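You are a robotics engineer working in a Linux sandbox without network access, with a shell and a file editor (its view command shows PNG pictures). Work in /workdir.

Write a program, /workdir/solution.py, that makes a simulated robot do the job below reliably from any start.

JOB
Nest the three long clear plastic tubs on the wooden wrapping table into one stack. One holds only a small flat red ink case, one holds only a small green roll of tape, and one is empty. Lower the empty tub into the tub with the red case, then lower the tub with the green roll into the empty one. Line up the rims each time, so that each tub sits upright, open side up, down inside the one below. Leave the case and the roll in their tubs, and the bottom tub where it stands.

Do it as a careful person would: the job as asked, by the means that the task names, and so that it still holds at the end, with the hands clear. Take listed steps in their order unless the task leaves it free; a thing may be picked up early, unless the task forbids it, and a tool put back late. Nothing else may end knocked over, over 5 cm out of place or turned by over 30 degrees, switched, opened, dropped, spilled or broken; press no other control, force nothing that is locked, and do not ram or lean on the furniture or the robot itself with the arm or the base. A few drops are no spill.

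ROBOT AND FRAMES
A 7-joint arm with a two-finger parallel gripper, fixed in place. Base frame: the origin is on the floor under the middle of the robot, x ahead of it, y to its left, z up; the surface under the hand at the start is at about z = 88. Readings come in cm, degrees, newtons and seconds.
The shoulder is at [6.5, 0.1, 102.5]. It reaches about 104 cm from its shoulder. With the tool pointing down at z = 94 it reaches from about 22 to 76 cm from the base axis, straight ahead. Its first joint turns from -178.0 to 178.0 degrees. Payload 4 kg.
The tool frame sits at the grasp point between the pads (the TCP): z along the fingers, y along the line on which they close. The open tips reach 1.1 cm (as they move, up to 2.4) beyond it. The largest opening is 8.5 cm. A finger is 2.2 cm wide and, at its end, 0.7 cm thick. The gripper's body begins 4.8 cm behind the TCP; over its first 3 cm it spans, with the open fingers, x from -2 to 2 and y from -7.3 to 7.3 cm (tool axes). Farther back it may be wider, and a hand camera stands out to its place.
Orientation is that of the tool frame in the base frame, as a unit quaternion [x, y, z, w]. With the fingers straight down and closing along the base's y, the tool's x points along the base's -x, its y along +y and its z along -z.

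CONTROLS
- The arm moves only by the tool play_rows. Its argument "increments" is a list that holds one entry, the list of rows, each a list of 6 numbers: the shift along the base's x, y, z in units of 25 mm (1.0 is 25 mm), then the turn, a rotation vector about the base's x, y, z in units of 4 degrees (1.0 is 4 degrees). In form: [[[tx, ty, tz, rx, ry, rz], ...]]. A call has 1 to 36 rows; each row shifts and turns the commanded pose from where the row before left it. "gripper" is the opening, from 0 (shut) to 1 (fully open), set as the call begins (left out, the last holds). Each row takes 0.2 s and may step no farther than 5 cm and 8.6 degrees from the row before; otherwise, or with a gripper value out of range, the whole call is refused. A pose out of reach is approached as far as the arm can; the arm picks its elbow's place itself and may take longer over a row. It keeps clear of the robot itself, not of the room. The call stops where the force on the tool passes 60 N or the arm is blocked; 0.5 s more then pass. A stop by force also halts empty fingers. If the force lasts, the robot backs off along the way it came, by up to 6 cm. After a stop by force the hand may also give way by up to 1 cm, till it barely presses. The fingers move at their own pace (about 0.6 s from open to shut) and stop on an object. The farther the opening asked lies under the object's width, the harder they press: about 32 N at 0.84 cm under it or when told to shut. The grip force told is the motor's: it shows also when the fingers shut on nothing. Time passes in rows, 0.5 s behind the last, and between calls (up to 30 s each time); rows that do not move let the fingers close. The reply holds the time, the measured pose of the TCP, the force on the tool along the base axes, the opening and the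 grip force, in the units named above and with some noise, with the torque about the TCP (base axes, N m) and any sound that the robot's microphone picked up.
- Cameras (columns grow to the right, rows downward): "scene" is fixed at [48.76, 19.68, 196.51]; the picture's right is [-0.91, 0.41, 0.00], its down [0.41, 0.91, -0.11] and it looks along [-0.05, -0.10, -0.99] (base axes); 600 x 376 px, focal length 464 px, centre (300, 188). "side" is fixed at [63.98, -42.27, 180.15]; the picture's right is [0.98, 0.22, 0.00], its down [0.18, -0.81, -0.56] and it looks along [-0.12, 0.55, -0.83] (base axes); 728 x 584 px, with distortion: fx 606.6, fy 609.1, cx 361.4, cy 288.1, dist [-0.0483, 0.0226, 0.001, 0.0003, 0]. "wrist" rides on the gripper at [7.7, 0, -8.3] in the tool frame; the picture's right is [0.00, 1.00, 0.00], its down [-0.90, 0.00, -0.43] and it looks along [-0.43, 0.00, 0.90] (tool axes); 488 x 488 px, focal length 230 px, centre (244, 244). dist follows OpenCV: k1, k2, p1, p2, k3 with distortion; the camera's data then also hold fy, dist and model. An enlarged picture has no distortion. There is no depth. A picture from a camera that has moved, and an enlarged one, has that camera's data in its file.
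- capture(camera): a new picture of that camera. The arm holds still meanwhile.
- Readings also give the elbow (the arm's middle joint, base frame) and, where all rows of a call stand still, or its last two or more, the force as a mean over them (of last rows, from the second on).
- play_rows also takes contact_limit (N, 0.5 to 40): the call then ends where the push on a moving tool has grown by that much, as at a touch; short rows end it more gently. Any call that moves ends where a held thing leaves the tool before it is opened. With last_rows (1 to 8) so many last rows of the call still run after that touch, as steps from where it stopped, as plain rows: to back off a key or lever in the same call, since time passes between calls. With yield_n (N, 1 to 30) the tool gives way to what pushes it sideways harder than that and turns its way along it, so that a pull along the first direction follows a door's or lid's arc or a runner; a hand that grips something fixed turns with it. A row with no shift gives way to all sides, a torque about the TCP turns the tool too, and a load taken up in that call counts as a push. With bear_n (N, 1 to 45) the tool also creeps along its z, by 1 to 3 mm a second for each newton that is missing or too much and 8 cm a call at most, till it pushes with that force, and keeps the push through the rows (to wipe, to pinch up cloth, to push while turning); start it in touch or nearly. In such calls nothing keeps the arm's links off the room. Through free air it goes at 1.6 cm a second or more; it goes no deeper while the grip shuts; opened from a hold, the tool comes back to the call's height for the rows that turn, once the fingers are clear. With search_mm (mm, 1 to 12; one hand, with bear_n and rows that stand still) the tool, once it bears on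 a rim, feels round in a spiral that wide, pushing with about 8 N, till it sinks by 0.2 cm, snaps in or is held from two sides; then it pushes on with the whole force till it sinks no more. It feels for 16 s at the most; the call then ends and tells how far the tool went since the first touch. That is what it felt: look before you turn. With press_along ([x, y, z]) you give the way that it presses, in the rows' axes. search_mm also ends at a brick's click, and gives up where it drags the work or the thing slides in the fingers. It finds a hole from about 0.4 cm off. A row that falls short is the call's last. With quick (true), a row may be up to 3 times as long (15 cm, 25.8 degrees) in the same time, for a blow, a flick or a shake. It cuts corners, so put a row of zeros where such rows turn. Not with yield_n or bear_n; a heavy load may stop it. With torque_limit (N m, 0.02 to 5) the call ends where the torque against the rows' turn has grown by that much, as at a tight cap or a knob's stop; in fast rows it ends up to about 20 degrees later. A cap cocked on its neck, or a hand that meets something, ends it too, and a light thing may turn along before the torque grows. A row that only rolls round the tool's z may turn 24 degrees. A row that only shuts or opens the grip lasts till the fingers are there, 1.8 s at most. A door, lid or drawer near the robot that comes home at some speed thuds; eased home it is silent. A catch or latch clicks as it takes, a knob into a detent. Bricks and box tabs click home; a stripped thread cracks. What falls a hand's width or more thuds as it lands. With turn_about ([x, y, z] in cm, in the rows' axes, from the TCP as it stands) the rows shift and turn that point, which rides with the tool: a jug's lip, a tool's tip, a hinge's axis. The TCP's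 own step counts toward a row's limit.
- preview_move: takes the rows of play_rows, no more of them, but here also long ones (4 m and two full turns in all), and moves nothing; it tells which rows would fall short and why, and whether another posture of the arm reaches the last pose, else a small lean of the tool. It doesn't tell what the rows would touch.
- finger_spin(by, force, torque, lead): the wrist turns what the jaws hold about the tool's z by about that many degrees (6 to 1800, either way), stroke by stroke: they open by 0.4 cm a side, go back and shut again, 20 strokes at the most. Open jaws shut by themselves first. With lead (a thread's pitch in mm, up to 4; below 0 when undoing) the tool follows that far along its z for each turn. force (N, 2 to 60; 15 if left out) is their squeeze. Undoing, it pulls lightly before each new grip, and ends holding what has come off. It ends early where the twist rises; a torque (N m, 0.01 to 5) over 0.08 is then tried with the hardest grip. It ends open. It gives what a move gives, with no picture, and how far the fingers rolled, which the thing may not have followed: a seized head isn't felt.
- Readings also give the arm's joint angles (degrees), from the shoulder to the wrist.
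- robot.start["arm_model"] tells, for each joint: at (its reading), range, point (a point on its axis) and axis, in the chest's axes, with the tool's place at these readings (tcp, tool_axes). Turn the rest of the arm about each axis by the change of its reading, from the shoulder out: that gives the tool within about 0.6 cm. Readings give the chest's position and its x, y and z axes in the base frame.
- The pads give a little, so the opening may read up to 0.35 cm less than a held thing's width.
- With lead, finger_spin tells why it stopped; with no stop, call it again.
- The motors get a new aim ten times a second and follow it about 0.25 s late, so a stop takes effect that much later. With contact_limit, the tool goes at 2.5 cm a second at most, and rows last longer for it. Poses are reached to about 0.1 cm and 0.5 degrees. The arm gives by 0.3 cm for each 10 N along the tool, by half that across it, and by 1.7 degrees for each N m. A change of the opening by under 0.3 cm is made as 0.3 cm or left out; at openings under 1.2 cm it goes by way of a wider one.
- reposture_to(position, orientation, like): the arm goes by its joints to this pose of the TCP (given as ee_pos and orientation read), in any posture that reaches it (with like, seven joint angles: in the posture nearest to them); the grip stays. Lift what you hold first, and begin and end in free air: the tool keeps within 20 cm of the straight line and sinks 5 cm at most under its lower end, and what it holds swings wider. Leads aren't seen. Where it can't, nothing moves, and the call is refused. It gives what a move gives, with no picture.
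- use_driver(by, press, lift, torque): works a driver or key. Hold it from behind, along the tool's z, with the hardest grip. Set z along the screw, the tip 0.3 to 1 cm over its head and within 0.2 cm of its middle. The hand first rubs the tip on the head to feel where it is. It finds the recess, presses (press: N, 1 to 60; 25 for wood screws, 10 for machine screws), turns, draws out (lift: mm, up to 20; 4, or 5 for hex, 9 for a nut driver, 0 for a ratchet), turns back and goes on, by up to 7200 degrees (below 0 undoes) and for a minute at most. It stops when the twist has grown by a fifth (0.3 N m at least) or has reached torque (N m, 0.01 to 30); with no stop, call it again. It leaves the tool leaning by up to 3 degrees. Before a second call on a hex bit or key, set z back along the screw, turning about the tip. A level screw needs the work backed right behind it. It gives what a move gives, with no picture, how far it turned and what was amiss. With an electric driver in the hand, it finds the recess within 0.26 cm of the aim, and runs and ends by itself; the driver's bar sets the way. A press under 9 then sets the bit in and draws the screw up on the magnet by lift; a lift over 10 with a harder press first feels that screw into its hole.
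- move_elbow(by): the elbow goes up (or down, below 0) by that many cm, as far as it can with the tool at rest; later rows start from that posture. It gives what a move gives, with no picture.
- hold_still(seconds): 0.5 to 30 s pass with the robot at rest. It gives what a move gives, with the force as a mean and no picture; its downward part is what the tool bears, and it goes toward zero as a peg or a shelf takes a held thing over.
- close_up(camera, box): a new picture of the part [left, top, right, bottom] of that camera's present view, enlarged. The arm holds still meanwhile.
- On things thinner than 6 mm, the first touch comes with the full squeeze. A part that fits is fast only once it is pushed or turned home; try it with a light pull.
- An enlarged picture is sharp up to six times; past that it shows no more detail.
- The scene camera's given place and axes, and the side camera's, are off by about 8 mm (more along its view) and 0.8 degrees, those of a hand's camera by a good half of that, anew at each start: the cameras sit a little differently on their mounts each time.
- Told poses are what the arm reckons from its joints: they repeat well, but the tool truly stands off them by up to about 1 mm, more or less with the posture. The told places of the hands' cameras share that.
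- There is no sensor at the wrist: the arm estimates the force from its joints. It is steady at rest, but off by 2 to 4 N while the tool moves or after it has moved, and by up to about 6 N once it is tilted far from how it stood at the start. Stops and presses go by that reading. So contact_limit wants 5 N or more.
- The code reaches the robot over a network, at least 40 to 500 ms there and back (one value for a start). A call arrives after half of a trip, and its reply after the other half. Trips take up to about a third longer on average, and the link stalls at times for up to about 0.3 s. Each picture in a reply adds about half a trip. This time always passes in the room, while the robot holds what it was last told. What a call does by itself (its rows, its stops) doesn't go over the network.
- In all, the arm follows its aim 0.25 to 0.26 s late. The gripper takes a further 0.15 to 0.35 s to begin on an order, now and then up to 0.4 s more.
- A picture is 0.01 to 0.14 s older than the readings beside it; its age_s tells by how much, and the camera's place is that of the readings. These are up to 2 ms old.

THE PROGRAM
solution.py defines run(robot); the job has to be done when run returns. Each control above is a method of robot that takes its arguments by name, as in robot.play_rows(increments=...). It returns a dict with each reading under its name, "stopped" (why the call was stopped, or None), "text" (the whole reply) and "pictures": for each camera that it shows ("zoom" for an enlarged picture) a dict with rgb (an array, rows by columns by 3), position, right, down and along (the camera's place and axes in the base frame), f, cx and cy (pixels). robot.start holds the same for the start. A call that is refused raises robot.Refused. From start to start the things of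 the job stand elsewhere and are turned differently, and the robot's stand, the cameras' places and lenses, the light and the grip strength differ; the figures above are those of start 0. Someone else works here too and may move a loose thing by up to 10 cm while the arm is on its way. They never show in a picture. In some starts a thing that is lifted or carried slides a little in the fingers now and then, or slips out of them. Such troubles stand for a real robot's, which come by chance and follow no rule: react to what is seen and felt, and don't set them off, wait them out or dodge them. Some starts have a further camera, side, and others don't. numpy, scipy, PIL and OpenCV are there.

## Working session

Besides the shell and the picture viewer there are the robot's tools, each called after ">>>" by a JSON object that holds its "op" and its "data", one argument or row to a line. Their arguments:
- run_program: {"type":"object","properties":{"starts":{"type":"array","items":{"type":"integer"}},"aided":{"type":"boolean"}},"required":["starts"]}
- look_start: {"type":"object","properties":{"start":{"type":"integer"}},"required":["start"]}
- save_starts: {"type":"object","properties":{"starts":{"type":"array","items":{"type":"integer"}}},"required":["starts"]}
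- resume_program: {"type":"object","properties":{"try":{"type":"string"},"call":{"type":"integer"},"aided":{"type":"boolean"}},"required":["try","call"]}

Start 0 reads:
time: 0.0
ee_pos: [37.34, 4.55, 118.56]
orientation: [0.0, 1.0, -0.001, 0.0]
contact_force: [0.0, 0.0, 0.0]
torque: [0.0, 0.0, 0.0]
grip_width: 8.52
finger_force: 0.1
joint angles: [103.2, -11.5, 79.9, 81.6, 11.6, 100.3, 158.6]
elbow: [8.82, -7.29, 143.81]
chest position: [0.02, 0.01, 102.47]
chest axes: [[1.0, 0.0, 0.0], [0.0, 1.0, 0.0], [0.0, 0.0, 1.0]]
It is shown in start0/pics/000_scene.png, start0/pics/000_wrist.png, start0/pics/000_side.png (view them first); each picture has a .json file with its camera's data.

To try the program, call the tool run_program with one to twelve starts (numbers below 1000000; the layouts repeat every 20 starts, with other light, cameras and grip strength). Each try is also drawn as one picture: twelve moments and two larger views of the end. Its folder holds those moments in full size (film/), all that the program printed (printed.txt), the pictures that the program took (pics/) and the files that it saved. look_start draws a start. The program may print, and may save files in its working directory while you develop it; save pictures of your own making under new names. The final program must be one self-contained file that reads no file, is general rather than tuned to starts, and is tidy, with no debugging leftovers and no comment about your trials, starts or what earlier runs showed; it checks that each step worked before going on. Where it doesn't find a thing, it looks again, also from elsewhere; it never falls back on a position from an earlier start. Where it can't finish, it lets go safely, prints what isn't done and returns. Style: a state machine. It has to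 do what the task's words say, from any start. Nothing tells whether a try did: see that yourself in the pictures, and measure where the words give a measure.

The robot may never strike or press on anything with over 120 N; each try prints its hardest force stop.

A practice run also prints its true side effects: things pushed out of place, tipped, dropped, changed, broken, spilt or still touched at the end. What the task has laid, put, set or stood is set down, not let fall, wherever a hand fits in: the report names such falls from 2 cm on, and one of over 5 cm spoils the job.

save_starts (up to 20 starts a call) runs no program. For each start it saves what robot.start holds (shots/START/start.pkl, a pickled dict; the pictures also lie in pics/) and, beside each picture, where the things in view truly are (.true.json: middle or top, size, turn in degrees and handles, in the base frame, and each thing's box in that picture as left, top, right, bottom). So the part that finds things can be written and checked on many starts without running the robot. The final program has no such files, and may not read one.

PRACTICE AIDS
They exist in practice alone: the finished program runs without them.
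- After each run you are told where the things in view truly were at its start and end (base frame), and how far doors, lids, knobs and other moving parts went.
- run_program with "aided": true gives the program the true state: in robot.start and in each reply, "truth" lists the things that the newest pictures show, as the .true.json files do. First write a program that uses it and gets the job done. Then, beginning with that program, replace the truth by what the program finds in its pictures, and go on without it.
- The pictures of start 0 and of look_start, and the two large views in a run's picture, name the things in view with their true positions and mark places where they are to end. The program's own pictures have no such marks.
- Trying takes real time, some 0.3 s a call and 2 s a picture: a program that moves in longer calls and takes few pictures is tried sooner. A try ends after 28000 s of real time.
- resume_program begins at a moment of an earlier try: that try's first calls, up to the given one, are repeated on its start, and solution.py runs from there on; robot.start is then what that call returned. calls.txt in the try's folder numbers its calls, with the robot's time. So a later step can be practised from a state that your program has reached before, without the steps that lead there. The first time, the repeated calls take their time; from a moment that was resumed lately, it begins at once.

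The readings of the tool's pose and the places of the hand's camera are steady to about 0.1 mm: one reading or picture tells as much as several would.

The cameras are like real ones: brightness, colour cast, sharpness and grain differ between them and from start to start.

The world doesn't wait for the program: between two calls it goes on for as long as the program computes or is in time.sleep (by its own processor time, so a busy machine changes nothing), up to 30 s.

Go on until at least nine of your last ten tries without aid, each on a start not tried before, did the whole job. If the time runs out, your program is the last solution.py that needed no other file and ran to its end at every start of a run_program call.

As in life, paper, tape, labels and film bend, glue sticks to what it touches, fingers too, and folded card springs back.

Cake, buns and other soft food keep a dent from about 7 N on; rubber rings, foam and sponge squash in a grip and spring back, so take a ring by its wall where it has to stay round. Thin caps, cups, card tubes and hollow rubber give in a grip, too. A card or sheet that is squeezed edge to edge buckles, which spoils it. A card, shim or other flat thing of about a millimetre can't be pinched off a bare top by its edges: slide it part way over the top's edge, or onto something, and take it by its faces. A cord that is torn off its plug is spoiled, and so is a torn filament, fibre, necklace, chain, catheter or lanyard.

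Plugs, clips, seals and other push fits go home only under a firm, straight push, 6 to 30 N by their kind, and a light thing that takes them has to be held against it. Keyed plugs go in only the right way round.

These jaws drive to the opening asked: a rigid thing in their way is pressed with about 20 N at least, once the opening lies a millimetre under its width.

```bash
cd /workdir; ls -laR . | head -50; cat start0/pics/*.json; nproc; python3 -V; pip list 2>/dev/null
```

```text
.:
total 16
drwxr-xr-x  4 agent agent 4096 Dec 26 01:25 .
drwxr-xr-x 22 root  root  4096 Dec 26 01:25 ..
drwxr-xr-x  2 agent agent 4096 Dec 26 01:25 pics
drwxr-xr-x  3 agent agent 4096 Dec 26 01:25 start0

./pics:
total 8
drwxr-xr-x 2 agent agent 4096 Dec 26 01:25 .
drwxr-xr-x 4 agent agent 4096 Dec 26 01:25 ..

./start0:
total 12
drwxr-xr-x 3 agent agent 4096 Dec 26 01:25 .
drwxr-xr-x 4 agent agent 4096 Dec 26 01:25 ..
drwxr-xr-x 2 agent agent 4096 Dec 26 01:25 pics

./start0/pics:
total 1364
drwxr-xr-x 2 agent agent   4096 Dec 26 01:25 .
drwxr-xr-x 3 agent agent   4096 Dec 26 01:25 ..
-rw-r--r-- 1 agent agent    196 Jan  1  1970 000_scene.json
-rw-r--r-- 1 agent agent 392342 Jan  1  1970 000_scene.png
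-rw-r--r-- 1 agent agent    270 Jan  1  1970 000_side.json
-rw-r--r-- 1 agent agent 600024 Jan  1  1970 000_side.png
-rw-r--r-- 1 agent agent    192 Jan  1  1970 000_wrist.json
-rw-r--r-- 1 agent agent 378732 Jan  1  1970 000_wrist.png
{"position": [48.76, 19.68, 196.51], "right": [-0.9111, 0.4122, 0.0], "down": [0.4096, 0.9054, -0.1112], "along": [-0.0459, -0.1014, -0.9938], "f": 464.5, "cx": 300.0, "cy": 188.0, "age_s": 0.051}{"position": [63.98, -42.27, 180.15], "right": [0.9753, 0.2207, 0.0], "down": [0.1826, -0.807, -0.5617], "along": [-0.124, 0.5478, -0.8274], "f": 606.6, "cx": 361.4, "cy": 288.1, "fy": 609.1, "dist": [-0.0483, 0.0226, 0.001, 0.0003, 0], "model": "radial", "age_s": 0.03}{"position": [29.54, 4.6, 126.89], "right": [-0.0002, 1.0, -0.0008], "down": [0.9027, 0.0005, 0.4304], "along": [0.4304, -0.0006, -0.9027], "f": 229.5, "cx": 244.0, "cy": 244.0, "age_s": 0.05}2
Python 3.13.15
```

View /workdir/start0/pics/000_scene.png

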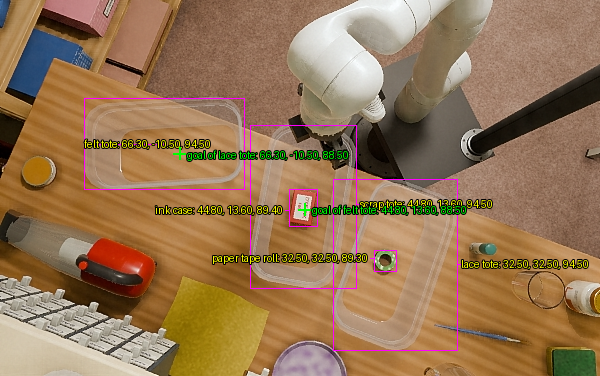

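View /workdir/start0/pics/000_wrist.png

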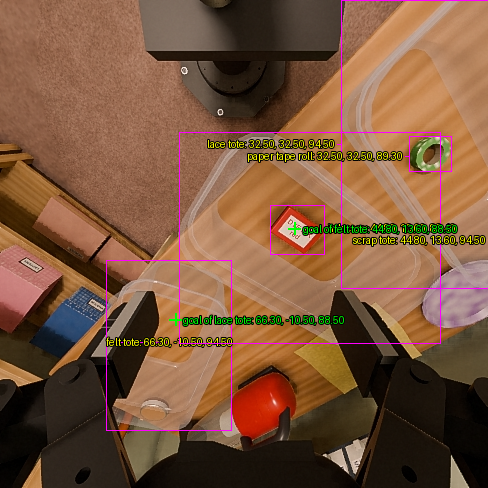

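View /workdir/start0/pics/000_side.png

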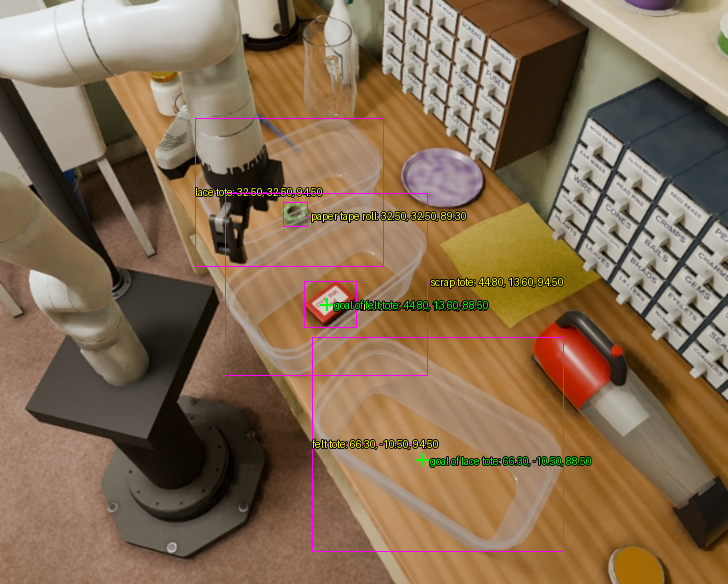

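>>> {"op": "save_starts", "data": {
  "starts": [0,1,2,3,4,5,6,7,8,9,10,11,12,13,14,15,16,17,18,19]
}}

```text
shots/0: start.pkl, pics/000_scene.true.json, pics/000_wrist.true.json, pics/000_side.true.json
shots/1: start.pkl, pics/000_scene.true.json, pics/000_wrist.true.json, pics/000_side.true.json
shots/2: start.pkl, pics/000_scene.true.json, pics/000_wrist.true.json, pics/000_side.true.json
shots/3: start.pkl, pics/000_scene.true.json, pics/000_wrist.true.json, pics/000_side.true.json
shots/4: start.pkl, pics/000_scene.true.json, pics/000_wrist.true.json, pics/000_side.true.json
shots/5: start.pkl, pics/000_scene.true.json, pics/000_wrist.true.json, pics/000_side.true.json
shots/6: start.pkl, pics/000_scene.true.json, pics/000_wrist.true.json, pics/000_side.true.json
shots/7: start.pkl, pics/000_scene.true.json, pics/000_wrist.true.json, pics/000_side.true.json
shots/8: start.pkl, pics/000_scene.true.json, pics/000_wrist.true.json, pics/000_side.true.json
shots/9: start.pkl, pics/000_scene.true.json, pics/000_wrist.true.json, pics/000_side.true.json
shots/10: start.pkl, pics/000_scene.true.json, pics/000_wrist.true.json, pics/000_side.true.json
shots/11: start.pkl, pics/000_scene.true.json, pics/000_wrist.true.json, pics/000_side.true.json
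shots/12: start.pkl, pics/000_scene.true.json, pics/000_wrist.true.json, pics/000_side.true.json
shots/13: start.pkl, pics/000_scene.true.json, pics/000_wrist.true.json, pics/000_side.true.json
shots/14: start.pkl, pics/000_scene.true.json, pics/000_wrist.true.json, pics/000_side.true.json
shots/15: start.pkl, pics/000_scene.true.json, pics/000_wrist.true.json, pics/000_side.true.json
shots/16: start.pkl, pics/000_scene.true.json, pics/000_wrist.true.json, pics/000_side.true.json
shots/17: start.pkl, pics/000_scene.true.json, pics/000_wrist.true.json, pics/000_side.true.json
shots/18: start.pkl, pics/000_scene.true.json, pics/000_wrist.true.json, pics/000_side.true.json
shots/19: start.pkl, pics/000_scene.true.json, pics/000_wrist.true.json, pics/000_side.true.json
```

```bash
cd /workdir; ls shots/0 shots/0/pics; cat shots/0/pics/000_scene.true.json; echo; python3 -c "
import pickle
s=pickle.load(open('shots/0/start.pkl','rb'))
for k,v in s.items():
    if k=='pictures':
        for c,p in v.items(): print(c,{a:(b if a!='rgb' else b.shape) for a,b in p.items()})
    else: print(k,repr(v))
"; python3 -c "import numpy,scipy,cv2,PIL;print(numpy.__version__,scipy.__version__,cv2.__version__,PIL.__version__)"; python3 -c "import torch"; python3 -c "import sklearn"; python3 -c "import matplotlib"; python3 -c "import numba"; which gcc cc g++; free -g
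```

```text
shots/0:
pics
start.pkl

shots/0/pics:
000_scene.json
000_scene.png
000_scene.true.json
000_side.json
000_side.png
000_side.true.json
000_wrist.json
000_wrist.png
000_wrist.true.json
{"time_s": 0.0, "things": [{"name": "felt tote", "centre": [66.3, -10.5, 94.5], "size": [32.0, 17.0, 13.0], "yaw": 159.0, "tilt": 0, "foot_top_z": [88.0, 101.0], "box": [84, 98, 244, 189]}, {"name": "scrap tote", "top": [44.8, 13.6, 88.5], "size": [28.0, 13.0], "yaw": 56.0}, {"name": "lace tote", "centre": [32.5, 32.5, 94.5], "size": [32.0, 17.0, 13.0], "yaw": -135.0, "tilt": 0, "foot_top_z": [88.0, 101.0], "box": [333, 179, 457, 350]}, {"name": "felt tote", "top": [66.3, -10.5, 88.5], "size": [28.0, 13.0], "yaw": 159.0}, {"name": "scrap tote", "centre": [44.8, 13.6, 94.5], "size": [32.0, 17.0, 13.0], "yaw": 56.0, "tilt": 0, "foot_top_z": [88.0, 101.0], "box": [250, 125, 356, 288]}, {"name": "ink case", "centre": [44.8, 13.6, 89.4], "size": [7.8, 5.4, 1.9], "yaw": 56.0, "tilt": 0, "foot_top_z": [88.5, 90.4], "box": [289, 189, 317, 226]}, {"name": "paper tape roll", "centre": [32.5, 32.5, 89.3], "size": [4.8, 4.8, 1.6], "yaw": -135.0, "tilt": 0, "foot_top_z": [88.5, 90.1], "box": [374, 250, 396, 271]}]}
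stopped None
text 'time: 0.0\nee_pos: [37.34, 4.55, 118.56]\norientation: [0.0, 1.0, -0.001, 0.0]\ncontact_force: [0.0, 0.0, 0.0]\ntorque: [0.0, 0.0, 0.0]\ngrip_width: 8.52\nfinger_force: 0.1\njoint angles: [103.2, -11.5, 79.9, 81.6, 11.6, 100.3, 158.6]\nelbow: [8.82, -7.29, 143.81]\nchest position: [0.02, 0.01, 102.47]\nchest axes: [[1.0, 0.0, 0.0], [0.0, 1.0, 0.0], [0.0, 0.0, 1.0]]'
time 0.0
ee_pos [37.34, 4.55, 118.56]
orientation [0.0, 1.0, -0.001, 0.0]
contact_force [0.0, 0.0, 0.0]
torque [0.0, 0.0, 0.0]
grip_width 8.52
finger_force 0.1
joint angles [103.2, -11.5, 79.9, 81.6, 11.6, 100.3, 158.6]
elbow [8.82, -7.29, 143.81]
chest position [0.02, 0.01, 102.47]
chest axes [[1.0, 0.0, 0.0], [0.0, 1.0, 0.0], [0.0, 0.0, 1.0]]
scene {'position': array([ 48.76,  19.68, 196.51]), 'right': array([-0.9111,  0.4122,  0.    ]), 'down': array([ 0.4096,  0.9054, -0.1112]), 'along': array([-0.0459, -0.1014, -0.9938]), 'f': 464.5, 'cx': 300.0, 'cy': 188.0, 'age_s': 0.051, 'rgb': (376, 600, 3)}
wrist {'position': array([ 29.54,   4.6 , 126.89]), 'right': array([-2.e-04,  1.e+00, -8.e-04]), 'down': array([9.027e-01, 5.000e-04, 4.304e-01]), 'along': array([ 4.304e-01, -6.000e-04, -9.027e-01]), 'f': 229.5, 'cx': 244.0, 'cy': 244.0, 'age_s': 0.05, 'rgb': (488, 488, 3)}
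side {'position': array([ 63.98, -42.27, 180.15]), 'right': array([0.9753, 0.2207, 0.    ]), 'down': array([ 0.1826, -0.807 , -0.5617]), 'along': array([-0.124 ,  0.5478, -0.8274]), 'f': 606.6, 'cx': 361.4, 'cy': 288.1, 'fy': 609.1, 'dist': array([-0.0483,  0.0226,  0.001 ,  0.0003,  0.    ]), 'model': 'radial', 'age_s': 0.03, 'rgb': (584, 728, 3)}
arm_model {'at': [103.24, -11.52, 79.91, 81.63, 11.56, 100.26, 158.57], 'range': [[-175.0, 175.0], [-126.0, 126.0], [-175.0, 175.0], [2.0, 145.0], [-175.0, 175.0], [-117.0, 117.0], [-175.0, 175.0]], 'point': [[6.0, 0.0, -12.84], [6.52, 0.12, 0.0], [8.11, -3.82, 20.61], [8.82, -7.34, 41.35], [27.66, 0.74, 45.17], [37.35, 4.58, 47.05], [37.34, 4.58, 30.31]], 'axis': [[0.0, 0.0, 1.0], [-0.9734, -0.2291, 0.0], [-0.0457, 0.1944, -0.9799], [-0.3915, 0.8989, 0.1966], [-0.9159, -0.3602, -0.1773], [-0.3658, 0.9307, -0.0007], [0.0004, 0.001, 1.0]], 'slides': [False, False, False, False, False, False, False], 'tcp': [37.33, 4.56, 16.1], 'tool_axes': [[-1.0, -0.0006, 0.0004], [-0.0006, 1.0, -0.001], [-0.0004, -0.001, -1.0]]}
2.3.5 1.16.1 4.12.0 12.3.0
               total        used        free      shared  buff/cache   available
Mem:               3           0           3           0           0           3
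Swap:              0           0           0Traceback (most recent call last):
  File "<string>", line 1, in <module>
    import torch
ModuleNotFoundError: No module named 'torch'
Traceback (most recent call last):
  File "<string>", line 1, in <module>
    import sklearn
ModuleNotFoundError: No module named 'sklearn'
Traceback (most recent call last):
  File "<string>", line 1, in <module>
    import matplotlib
ModuleNotFoundError: No module named 'matplotlib'
Traceback (most recent call last):
  File "<string>", line 1, in <module>
    import numba
ModuleNotFoundError: No module named 'numba'
which: no gcc in (/usr/local/sbin:/usr/local/bin:/usr/sbin:/usr/bin:/sbin:/bin)
which: no cc in (/usr/local/sbin:/usr/local/bin:/usr/sbin:/usr/bin:/sbin:/bin)
which: no g++ in (/usr/local/sbin:/usr/local/bin:/usr/sbin:/usr/bin:/sbin:/bin)
```

```bash
cd /workdir; mkdir -p dev; cat > dev/common.py <<'E'
import pickle,json,glob,numpy as np,cv2
def load(i):
    s=pickle.load(open(f'/workdir/shots/{i}/start.pkl','rb'))
    th={}
    for f in glob.glob(f'/workdir/shots/{i}/pics/*.true.json'):
        for t in json.load(open(f))['things']:
            if 'centre' in t: th[t['name']]=t
    return s,th
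E
python3 -c "
import sys;sys.path.insert(0,'dev')
from common import *
ims=[]
for i in range(20):
    s,th=load(i)
    print(i,s['ee_pos'],s['orientation'],s['chest position'],s['joint angles'],{c:(p['rgb'].shape[:2],p['f'],list(map(float,p['position'])),'dist' in p) for c,p in s['pictures'].items()})
    for n,t in th.items(): print('   ',n,t['centre'],t['size'],t['yaw'],t['foot_top_z'], round(np.hypot(*t['centre'][:2])))
    ims.append(cv2.resize(s['pictures']['scene']['rgb'],(600,376)))
for k in range(3):
    a=ims[k*9:k*9+9]
    while len(a)<9:a.append(np.zeros_like(ims[0]))
    cv2.imwrite(f'dev/m{k}.png',np.vstack([np.hstack(a[j*3:j*3+3]) for j in range(3)])[...,::-1])
"
```

```text
0 [37.34, 4.55, 118.56] [0.0, 1.0, -0.001, 0.0] [0.02, 0.01, 102.47] [103.2, -11.5, 79.9, 81.6, 11.6, 100.3, 158.6] {'scene': ((376, 600), 464.5, [48.76, 19.68, 196.51], False), 'wrist': ((488, 488), 229.5, [29.54, 4.6, 126.89], False), 'side': ((584, 728), 606.6, [63.98, -42.27, 180.15], True)}
    felt tote [66.3, -10.5, 94.5] [32.0, 17.0, 13.0] 159.0 [88.0, 101.0] 67
    lace tote [32.5, 32.5, 94.5] [32.0, 17.0, 13.0] -135.0 [88.0, 101.0] 46
    scrap tote [44.8, 13.6, 94.5] [32.0, 17.0, 13.0] 56.0 [88.0, 101.0] 47
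    ink case [44.8, 13.6, 89.4] [7.8, 5.4, 1.9] 56.0 [88.5, 90.4] 47
    paper tape roll [32.5, 32.5, 89.3] [4.8, 4.8, 1.6] -135.0 [88.5, 90.1] 46
1 [37.08, -25.56, 115.95] [0.0, 1.0, 0.001, 0.0] [-0.01, 0.01, 102.49] [-26.7, 12.3, 17.4, 72.0, -3.7, 96.3, -136.6] {'scene': ((376, 600), 472.5, [19.61, 4.12, 193.44], False), 'wrist': ((488, 488), 229.5, [29.49, -25.6, 124.27], False), 'side': ((584, 728), 473.0, [97.28, -33.16, 171.09], True)}
    felt tote [71.3, -8.4, 94.5] [32.0, 17.0, 13.0] -46.0 [88.0, 101.0] 72
    lace tote [32.5, 32.5, 94.5] [32.0, 17.0, 13.0] -135.0 [88.0, 101.0] 46
2 [44.41, 10.18, 112.25] [0.0, 1.0, 0.0, 0.0] [0.02, 0.0, 102.47] [-17.2, 15.8, -43.8, 78.5, 10.9, 90.0, 154.5] {'scene': ((376, 600), 290.4, [57.66, 13.55, 195.52], False), 'wrist': ((488, 488), 229.5, [36.64, 10.1, 120.57], False), 'side': ((584, 728), 555.6, [-7.42, 59.88, 158.0], True)}
    felt tote [73.3, 1.3, 94.5] [32.0, 17.0, 13.0] 133.0 [88.0, 101.0] 73
    lace tote [32.3, 36.0, 94.5] [32.0, 17.0, 13.0] 34.0 [88.0, 101.0] 48
    scrap tote [48.9, 13.8, 94.5] [32.0, 17.0, 13.0] 44.0 [88.0, 101.0] 51
    ink case [48.9, 13.8, 89.4] [7.8, 5.4, 1.9] 44.0 [88.5, 90.4] 51
    paper tape roll [32.3, 36.0, 89.3] [4.8, 4.8, 1.6] 34.0 [88.5, 90.1] 48Traceback (most recent call last):
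  File "<string>", line 8, in <module>
    for n,t in th.items(): print('   ',n,t['centre'],t['size'],t['yaw'],t['foot_top_z'], round(np.hypot(*t['centre'][:2])))
                                                     ~^^^^^^^^
KeyError: 'size'
```

View /workdir/dev/m0.png

```text
The path /workdir/dev/m0.png does not exist. Please provide a valid path.
```

View /workdir/dev/m1.png

```text
The path /workdir/dev/m1.png does not exist. Please provide a valid path.
```

```bash
cd /workdir; python3 -c "
import sys;sys.path.insert(0,'dev')
from common import *
ims=[]
for i in range(20):
    s,th=load(i)
    print(i,s['ee_pos'],{c:(p['rgb'].shape[:2],p['f'],list(map(float,p['position'])),'dist' in p) for c,p in s['pictures'].items() if c!='wrist'})
    for n,t in th.items(): print('   ',n,t['centre'],t.get('size'),t.get('yaw'),t.get('foot_top_z'), round(np.hypot(*t['centre'][:2])))
    ims.append(cv2.resize(s['pictures']['scene']['rgb'],(600,376)))
for k in range(3):
    a=ims[k*9:k*9+9]
    while len(a)<9:a.append(np.zeros_like(ims[0]))
    cv2.imwrite(f'dev/m{k}.png',np.vstack([np.hstack(a[j*3:j*3+3]) for j in range(3)])[...,::-1])
"
```

```text
0 [37.34, 4.55, 118.56] {'scene': ((376, 600), 464.5, [48.76, 19.68, 196.51], False), 'side': ((584, 728), 606.6, [63.98, -42.27, 180.15], True)}
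    felt tote [66.3, -10.5, 94.5] [32.0, 17.0, 13.0] 159.0 [88.0, 101.0] 67
    lace tote [32.5, 32.5, 94.5] [32.0, 17.0, 13.0] -135.0 [88.0, 101.0] 46
    scrap tote [44.8, 13.6, 94.5] [32.0, 17.0, 13.0] 56.0 [88.0, 101.0] 47
    ink case [44.8, 13.6, 89.4] [7.8, 5.4, 1.9] 56.0 [88.5, 90.4] 47
    paper tape roll [32.5, 32.5, 89.3] [4.8, 4.8, 1.6] -135.0 [88.5, 90.1] 46
1 [37.08, -25.56, 115.95] {'scene': ((376, 600), 472.5, [19.61, 4.12, 193.44], False), 'side': ((584, 728), 473.0, [97.28, -33.16, 171.09], True)}
    felt tote [71.3, -8.4, 94.5] [32.0, 17.0, 13.0] -46.0 [88.0, 101.0] 72
    lace tote [32.5, 32.5, 94.5] [32.0, 17.0, 13.0] -135.0 [88.0, 101.0] 46
2 [44.41, 10.18, 112.25] {'scene': ((376, 600), 290.4, [57.66, 13.55, 195.52], False), 'side': ((584, 728), 555.6, [-7.42, 59.88, 158.0], True)}
    felt tote [73.3, 1.3, 94.5] [32.0, 17.0, 13.0] 133.0 [88.0, 101.0] 73
    lace tote [32.3, 36.0, 94.5] [32.0, 17.0, 13.0] 34.0 [88.0, 101.0] 48
    scrap tote [48.9, 13.8, 94.5] [32.0, 17.0, 13.0] 44.0 [88.0, 101.0] 51
    ink case [48.9, 13.8, 89.4] [7.8, 5.4, 1.9] 44.0 [88.5, 90.4] 51
    paper tape roll [32.3, 36.0, 89.3] [4.8, 4.8, 1.6] 34.0 [88.5, 90.1] 48
    hand vacuum power button [86.7, 10.2, 103.2] None None None 87
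    wire drawer [82.0, 33.9, 114.1] None None None 89
    pom poms drawer [82.0, 33.9, 109.5] None None None 89
    ear wires drawer [82.0, 33.9, 118.7] None None None 89
3 [45.61, 0.92, 112.95] {'scene': ((376, 600), 288.5, [57.78, 4.24, 197.22], False), 'side': ((584, 728), 552.9, [-4.4, 62.03, 160.55], True)}
    felt tote [69.6, -7.4, 94.5] [32.0, 17.0, 13.0] -173.0 [88.0, 101.0] 70
    lace tote [32.0, 35.6, 94.5] [32.0, 17.0, 13.0] 52.0 [88.0, 101.0] 48
    scrap tote [46.7, 18.4, 94.5] [32.0, 17.0, 13.0] -135.0 [88.0, 101.0] 50
    ink case [46.7, 18.4, 89.4] [7.8, 5.4, 1.9] -135.0 [88.5, 90.4] 50
    hand vacuum power button [86.7, 10.2, 103.2] None None None 87
    paper tape roll [32.0, 35.6, 89.3] [4.8, 4.8, 1.6] 52.0 [88.5, 90.1] 48
4 [41.63, 19.53, 118.39] {'scene': ((376, 600), 372.0, [57.46, 16.78, 190.89], False), 'side': ((584, 728), 666.8, [31.07, -53.9, 156.21], True)}
    felt tote [67.9, -2.8, 94.5] [32.0, 17.0, 13.0] -135.0 [88.0, 101.0] 68
    lace tote [32.5, 32.5, 94.5] [32.0, 17.0, 13.0] -135.0 [88.0, 101.0] 46
    scrap tote [49.2, 11.9, 94.5] [32.0, 17.0, 13.0] 62.0 [88.0, 101.0] 51
    ink case [49.2, 11.9, 89.4] [7.8, 5.4, 1.9] 62.0 [88.5, 90.4] 51
    paper tape roll [32.5, 32.5, 89.3] [4.8, 4.8, 1.6] -135.0 [88.5, 90.1] 46
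    fuses drawer [70.3, 45.7, 118.7] None None None 84
    spare key packet [68.5, 43.9, 104.4] [3.4, 4.0, 1.2] 171.0 [103.8, 105.0] 81
    screw eyes drawer [70.3, 45.7, 114.1] None None None 84
    washers drawer [70.3, 45.7, 123.3] None None None 84
    key rings drawer [65.2, 50.8, 118.7] None None None 83
    knobs drawer [65.2, 50.8, 114.1] None None None 83
    screws drawer [65.2, 50.8, 123.3] None None None 83
    staples drawer [70.3, 45.7, 109.5] None None None 84
    clips drawer [65.2, 50.8, 109.5] None None None 83
5 [43.93, 2.0, 111.97] {'scene': ((376, 600), 285.6, [68.11, -4.76, 196.43], False), 'side': ((584, 728), 701.2, [-15.23, 52.67, 210.89], True)}
    felt tote [69.7, -8.3, 94.5] [32.0, 17.0, 13.0] -41.0 [88.0, 101.0] 70
    lace tote [25.5, 32.5, 94.5] [32.0, 17.0, 13.0] -135.0 [88.0, 101.0] 41
    scrap tote [41.2, 20.9, 94.5] [32.0, 17.0, 13.0] -135.0 [88.0, 101.0] 46
    ink case [41.2, 20.9, 89.4] [7.8, 5.4, 1.9] -135.0 [88.5, 90.4] 46
    hand vacuum power button [83.1, 6.7, 103.2] None None None 83
    paper tape roll [25.5, 32.5, 89.3] [4.8, 4.8, 1.6] -135.0 [88.5, 90.1] 41
    wire drawer [78.5, 30.4, 114.1] None None None 84
    pom poms drawer [78.5, 30.4, 109.5] None None None 84
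6 [45.23, 8.56, 110.67] {'scene': ((376, 600), 418.4, [65.7, 11.15, 226.76], False), 'side': ((584, 728), 640.0, [16.66, 66.96, 173.46], True)}
    felt tote [56.9, -1.8, 94.5] [32.0, 17.0, 13.0] -99.0 [88.0, 101.0] 57
    lace tote [21.9, 36.1, 94.5] [32.0, 17.0, 13.0] -135.0 [88.0, 101.0] 42
    scrap tote [39.6, 18.4, 94.5] [32.0, 17.0, 13.0] -135.0 [88.0, 101.0] 44
    ink case [39.6, 18.4, 89.4] [7.8, 5.4, 1.9] -135.0 [88.5, 90.4] 44
    hand vacuum power button [79.6, 10.2, 103.2] None None None 80
    hearts drawer [75.0, 33.9, 104.9] None None None 82
    dust cloth [66.2, 35.3, 88.1] None None None 75
    hand vacuum [85.3, 4.5, 95.6] [38.1, 10.4, 15.4] 135.0 [87.6, 103.6] 85
    paper tape roll [21.9, 36.1, 89.3] [4.8, 4.8, 1.6] -135.0 [88.5, 90.1] 42
7 [37.57, -1.89, 112.51] {'scene': ((376, 600), 516.5, [43.32, -30.01, 222.1], False), 'side': ((584, 728), 473.2, [97.16, -4.94, 170.96], True)}
    felt tote [59.7, -5.0, 94.5] [32.0, 17.0, 13.0] 29.0 [88.0, 101.0] 60
    lace tote [21.9, 36.1, 94.5] [32.0, 17.0, 13.0] -135.0 [88.0, 101.0] 42
    scrap tote [36.7, 24.1, 94.5] [32.0, 17.0, 13.0] -133.0 [88.0, 101.0] 44
    ink case [36.7, 24.1, 89.4] [7.8, 5.4, 1.9] -133.0 [88.5, 90.4] 44
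    hand vacuum power button [79.6, 10.2, 103.2] None None None 80
8 [44.86, -10.05, 111.89] {'scene': ((376, 600), 459.0, [53.89, 44.13, 191.75], False), 'side': ((584, 728), 582.5, [86.65, -39.56, 170.3], True)}
    felt tote [73.5, -4.0, 94.5] [32.0, 17.0, 13.0] 65.0 [88.0, 101.0] 74
    lace tote [32.7, 36.5, 94.5] [32.0, 17.0, 13.0] 43.0 [88.0, 101.0] 49
    scrap tote [50.2, 21.9, 94.5] [32.0, 17.0, 13.0] -135.0 [88.0, 101.0] 55
    ink case [50.2, 21.9, 89.4] [7.8, 5.4, 1.9] -135.0 [88.5, 90.4] 55
9 [47.48, 18.95, 114.84] {'scene': ((376, 600), 356.9, [63.17, 14.04, 194.37], False), 'side': ((584, 728), 653.3, [55.1, -46.31, 173.75], True)}
    felt tote [68.7, -10.2, 94.5] [32.0, 17.0, 13.0] 54.0 [88.0, 101.0] 69
    lace tote [31.0, 34.3, 94.5] [32.0, 17.0, 13.0] -130.0 [88.0, 101.0] 46
    scrap tote [46.7, 18.4, 94.5] [32.0, 17.0, 13.0] -135.0 [88.0, 101.0] 50
    ink case [46.7, 18.4, 89.4] [7.8, 5.4, 1.9] -135.0 [88.5, 90.4] 50
    fuse packet [65.0, 47.4, 118.2] [3.4, 4.0, 1.2] 36.0 [117.6, 118.8] 80
    paper tape roll [31.0, 34.3, 89.3] [4.8, 4.8, 1.6] -130.0 [88.5, 90.1] 46
    wire packet [80.3, 32.2, 113.6] [3.4, 4.0, 1.2] 63.0 [113.0, 114.2] 87
    ear wire packet [80.3, 32.2, 118.2] [3.4, 4.0, 1.2] 9.0 [117.6, 118.8] 87
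    pom pom packet [80.3, 32.2, 109.0] [3.4, 4.0, 1.2] 117.0 [108.4, 109.6] 87
    screw eyes drawer [66.8, 49.2, 114.1] None None None 83
    fuses drawer [66.8, 49.2, 118.7] None None None 83
    staples drawer [66.8, 49.2, 109.5] None None None 83
    wooden bead [80.3, 32.2, 123.1] [2.2, 2.1, 1.8] -45.0 [122.2, 124.0] 87
    heart packet [80.3, 32.2, 104.4] [3.4, 4.0, 1.2] 171.0 [103.8, 105.0] 87
10 [27.07, 25.98, 119.35] {'scene': ((376, 600), 460.2, [58.32, 47.26, 193.0], False), 'side': ((584, 728), 666.3, [96.35, -47.06, 210.79], True)}
    felt tote [72.1, -5.9, 94.5] [32.0, 17.0, 13.0] -53.0 [88.0, 101.0] 72
    lace tote [29.0, 36.1, 94.5] [32.0, 17.0, 13.0] -135.0 [88.0, 101.0] 46
    paper tape roll [29.0, 36.1, 89.3] [4.8, 4.8, 1.6] -135.0 [88.5, 90.1] 46
    glue stick [8.5, 42.4, 92.8] [2.5, 2.4, 9.7] 135.0 [88.0, 97.7] 43
    scrap tote [52.5, 14.2, 94.5] [32.0, 17.0, 13.0] -133.0 [88.0, 101.0] 54
    ink case [52.5, 14.2, 89.4] [7.8, 5.4, 1.9] -133.0 [88.5, 90.4] 54
    felt pads drawer [56.6, 59.4, 118.7] None None None 82
    key rings drawer [61.7, 54.3, 118.7] None None None 82
    cup hooks drawer [56.6, 59.4, 123.3] None None None 82
    screws drawer [61.7, 54.3, 123.3] None None None 82
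    hinges drawer [56.6, 59.4, 114.1] None None None 82
    knobs drawer [61.7, 54.3, 114.1] None None None 82
11 [43.41, -9.63, 113.24] {'scene': ((376, 600), 290.4, [73.87, 0.41, 192.32], False), 'side': ((584, 728), 667.9, [20.03, 76.12, 170.09], True)}
    felt tote [69.6, 1.0, 94.5] [32.0, 17.0, 13.0] 125.0 [88.0, 101.0] 70
    lace tote [29.0, 43.1, 94.5] [32.0, 17.0, 13.0] -135.0 [88.0, 101.0] 52
    scrap tote [48.6, 21.9, 94.5] [32.0, 17.0, 13.0] -129.0 [88.0, 101.0] 53
    ink case [48.6, 21.9, 89.4] [7.8, 5.4, 1.9] -129.0 [88.5, 90.4] 53
12 [36.48, 9.37, 118.87] {'scene': ((376, 600), 496.4, [39.08, 40.22, 193.02], False), 'side': ((584, 728), 735.5, [-1.91, 87.77, 194.21], True)}
    felt tote [77.9, 2.5, 94.5] [32.0, 17.0, 13.0] -46.0 [88.0, 101.0] 78
    lace tote [34.3, 39.1, 94.5] [32.0, 17.0, 13.0] -137.0 [88.0, 101.0] 52
    scrap tote [53.0, 19.4, 94.5] [32.0, 17.0, 13.0] 53.0 [88.0, 101.0] 56
    ink case [53.0, 19.4, 89.4] [7.8, 5.4, 1.9] 53.0 [88.5, 90.4] 56
    paper tape roll [34.3, 39.1, 89.3] [4.8, 4.8, 1.6] -137.0 [88.5, 90.1] 52
13 [33.29, 17.49, 115.55] {'scene': ((376, 600), 438.6, [27.08, 5.76, 195.94], False), 'side': ((584, 728), 544.4, [40.68, -71.48, 150.08], True)}
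    felt tote [66.2, -7.9, 94.5] [32.0, 17.0, 13.0] -8.0 [88.0, 101.0] 67
    lace tote [28.1, 30.8, 94.5] [32.0, 17.0, 13.0] 58.0 [88.0, 101.0] 42
    scrap tote [46.7, 18.4, 94.5] [32.0, 17.0, 13.0] -135.0 [88.0, 101.0] 50
    ink case [46.7, 18.4, 89.4] [7.8, 5.4, 1.9] -135.0 [88.5, 90.4] 50
    paper tape roll [28.1, 30.8, 89.3] [4.8, 4.8, 1.6] 58.0 [88.5, 90.1] 42
    glue stick [8.5, 42.4, 92.8] [2.5, 2.4, 9.7] 135.0 [88.0, 97.7] 43
14 [44.12, -12.95, 111.99] {'scene': ((376, 600), 439.7, [48.56, 19.68, 194.87], False), 'side': ((584, 728), 624.3, [27.5, -52.69, 163.19], True)}
    felt tote [63.6, -3.7, 94.5] [32.0, 17.0, 13.0] 20.0 [88.0, 101.0] 64
    lace tote [27.8, 37.4, 94.5] [32.0, 17.0, 13.0] -135.0 [88.0, 101.0] 47
    scrap tote [41.9, 15.8, 94.5] [32.0, 17.0, 13.0] 39.0 [88.0, 101.0] 45
    ink case [41.9, 15.8, 89.4] [7.8, 5.4, 1.9] 39.0 [88.5, 90.4] 45
15 [37.48, -3.58, 116.14] {'scene': ((376, 600), 516.5, [50.15, 43.36, 228.11], False), 'side': ((584, 728), 566.2, [50.48, -60.27, 156.07], True)}
    felt tote [71.3, -5.7, 94.5] [32.0, 17.0, 13.0] -150.0 [88.0, 101.0] 72
    lace tote [32.5, 39.6, 94.5] [32.0, 17.0, 13.0] -135.0 [88.0, 101.0] 51
    scrap tote [46.5, 18.7, 94.5] [32.0, 17.0, 13.0] -123.0 [88.0, 101.0] 50
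    ink case [46.5, 18.7, 89.4] [7.8, 5.4, 1.9] -123.0 [88.5, 90.4] 50
16 [34.04, 27.85, 118.86] {'scene': ((376, 600), 465.0, [50.15, 38.65, 196.35], False), 'side': ((584, 728), 632.2, [73.76, -38.6, 180.51], True)}
    felt tote [74.2, -6.0, 94.5] [32.0, 17.0, 13.0] -100.0 [88.0, 101.0] 74
    lace tote [32.5, 39.6, 94.5] [32.0, 17.0, 13.0] -135.0 [88.0, 101.0] 51
    scrap tote [50.2, 21.9, 94.5] [32.0, 17.0, 13.0] -135.0 [88.0, 101.0] 55
    paper tape roll [32.5, 39.6, 89.3] [4.8, 4.8, 1.6] -135.0 [88.5, 90.1] 51
    ink case [50.2, 21.9, 89.4] [7.8, 5.4, 1.9] -135.0 [88.5, 90.4] 55
    glue stick [12.0, 46.0, 92.8] [2.5, 2.4, 9.7] 135.0 [88.0, 97.7] 48
    key rings drawer [65.2, 57.8, 118.7] None None None 87
    screws drawer [65.2, 57.8, 123.3] None None None 87
    knobs drawer [65.2, 57.8, 114.1] None None None 87
    felt pads drawer [60.1, 62.9, 118.7] None None None 87
    cup hooks drawer [60.1, 62.9, 123.3] None None None 87
    fuses drawer [70.3, 52.8, 118.7] None None None 88
    hinges drawer [60.1, 62.9, 114.1] None None None 87
    washers drawer [70.3, 52.8, 123.3] None None None 88
17 [37.71, -0.77, 115.4] {'scene': ((376, 600), 495.5, [49.6, 37.13, 193.93], False), 'side': ((584, 728), 532.6, [31.73, -54.83, 164.62], True)}
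    felt tote [74.1, -4.7, 94.5] [32.0, 17.0, 13.0] 122.0 [88.0, 101.0] 74
    lace tote [36.1, 36.1, 94.5] [32.0, 17.0, 13.0] -135.0 [88.0, 101.0] 51
    scrap tote [51.2, 15.4, 94.5] [32.0, 17.0, 13.0] -128.0 [88.0, 101.0] 53
    ink case [51.2, 15.4, 89.4] [7.8, 5.4, 1.9] -128.0 [88.5, 90.4] 53
18 [37.24, 5.42, 113.01] {'scene': ((376, 600), 448.1, [43.24, 39.68, 194.68], False), 'side': ((584, 728), 683.4, [63.62, -53.06, 170.08], True)}
    felt tote [70.2, -8.0, 94.5] [32.0, 17.0, 13.0] -52.0 [88.0, 101.0] 71
    lace tote [32.5, 39.6, 94.5] [32.0, 17.0, 13.0] -135.0 [88.0, 101.0] 51
    scrap tote [47.4, 18.6, 94.5] [32.0, 17.0, 13.0] 69.0 [88.0, 101.0] 51
    ink case [47.4, 18.6, 89.4] [7.8, 5.4, 1.9] 69.0 [88.5, 90.4] 51
    paper tape roll [32.5, 39.6, 89.3] [4.8, 4.8, 1.6] -135.0 [88.5, 90.1] 51
19 [42.98, 16.45, 118.15] {'scene': ((376, 600), 469.0, [48.01, 49.33, 192.82], False), 'side': ((584, 728), 735.5, [63.03, -66.96, 205.45], True)}
    felt tote [73.5, -5.2, 94.5] [32.0, 17.0, 13.0] 2.0 [88.0, 101.0] 74
    lace tote [32.5, 39.6, 94.5] [32.0, 17.0, 13.0] -135.0 [88.0, 101.0] 51
    scrap tote [51.2, 23.8, 94.5] [32.0, 17.0, 13.0] 35.0 [88.0, 101.0] 56
    ink case [51.2, 23.8, 89.4] [7.8, 5.4, 1.9] 35.0 [88.5, 90.4] 56
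    paper tape roll [32.5, 39.6, 89.3] [4.8, 4.8, 1.6] -135.0 [88.5, 90.1] 51
```

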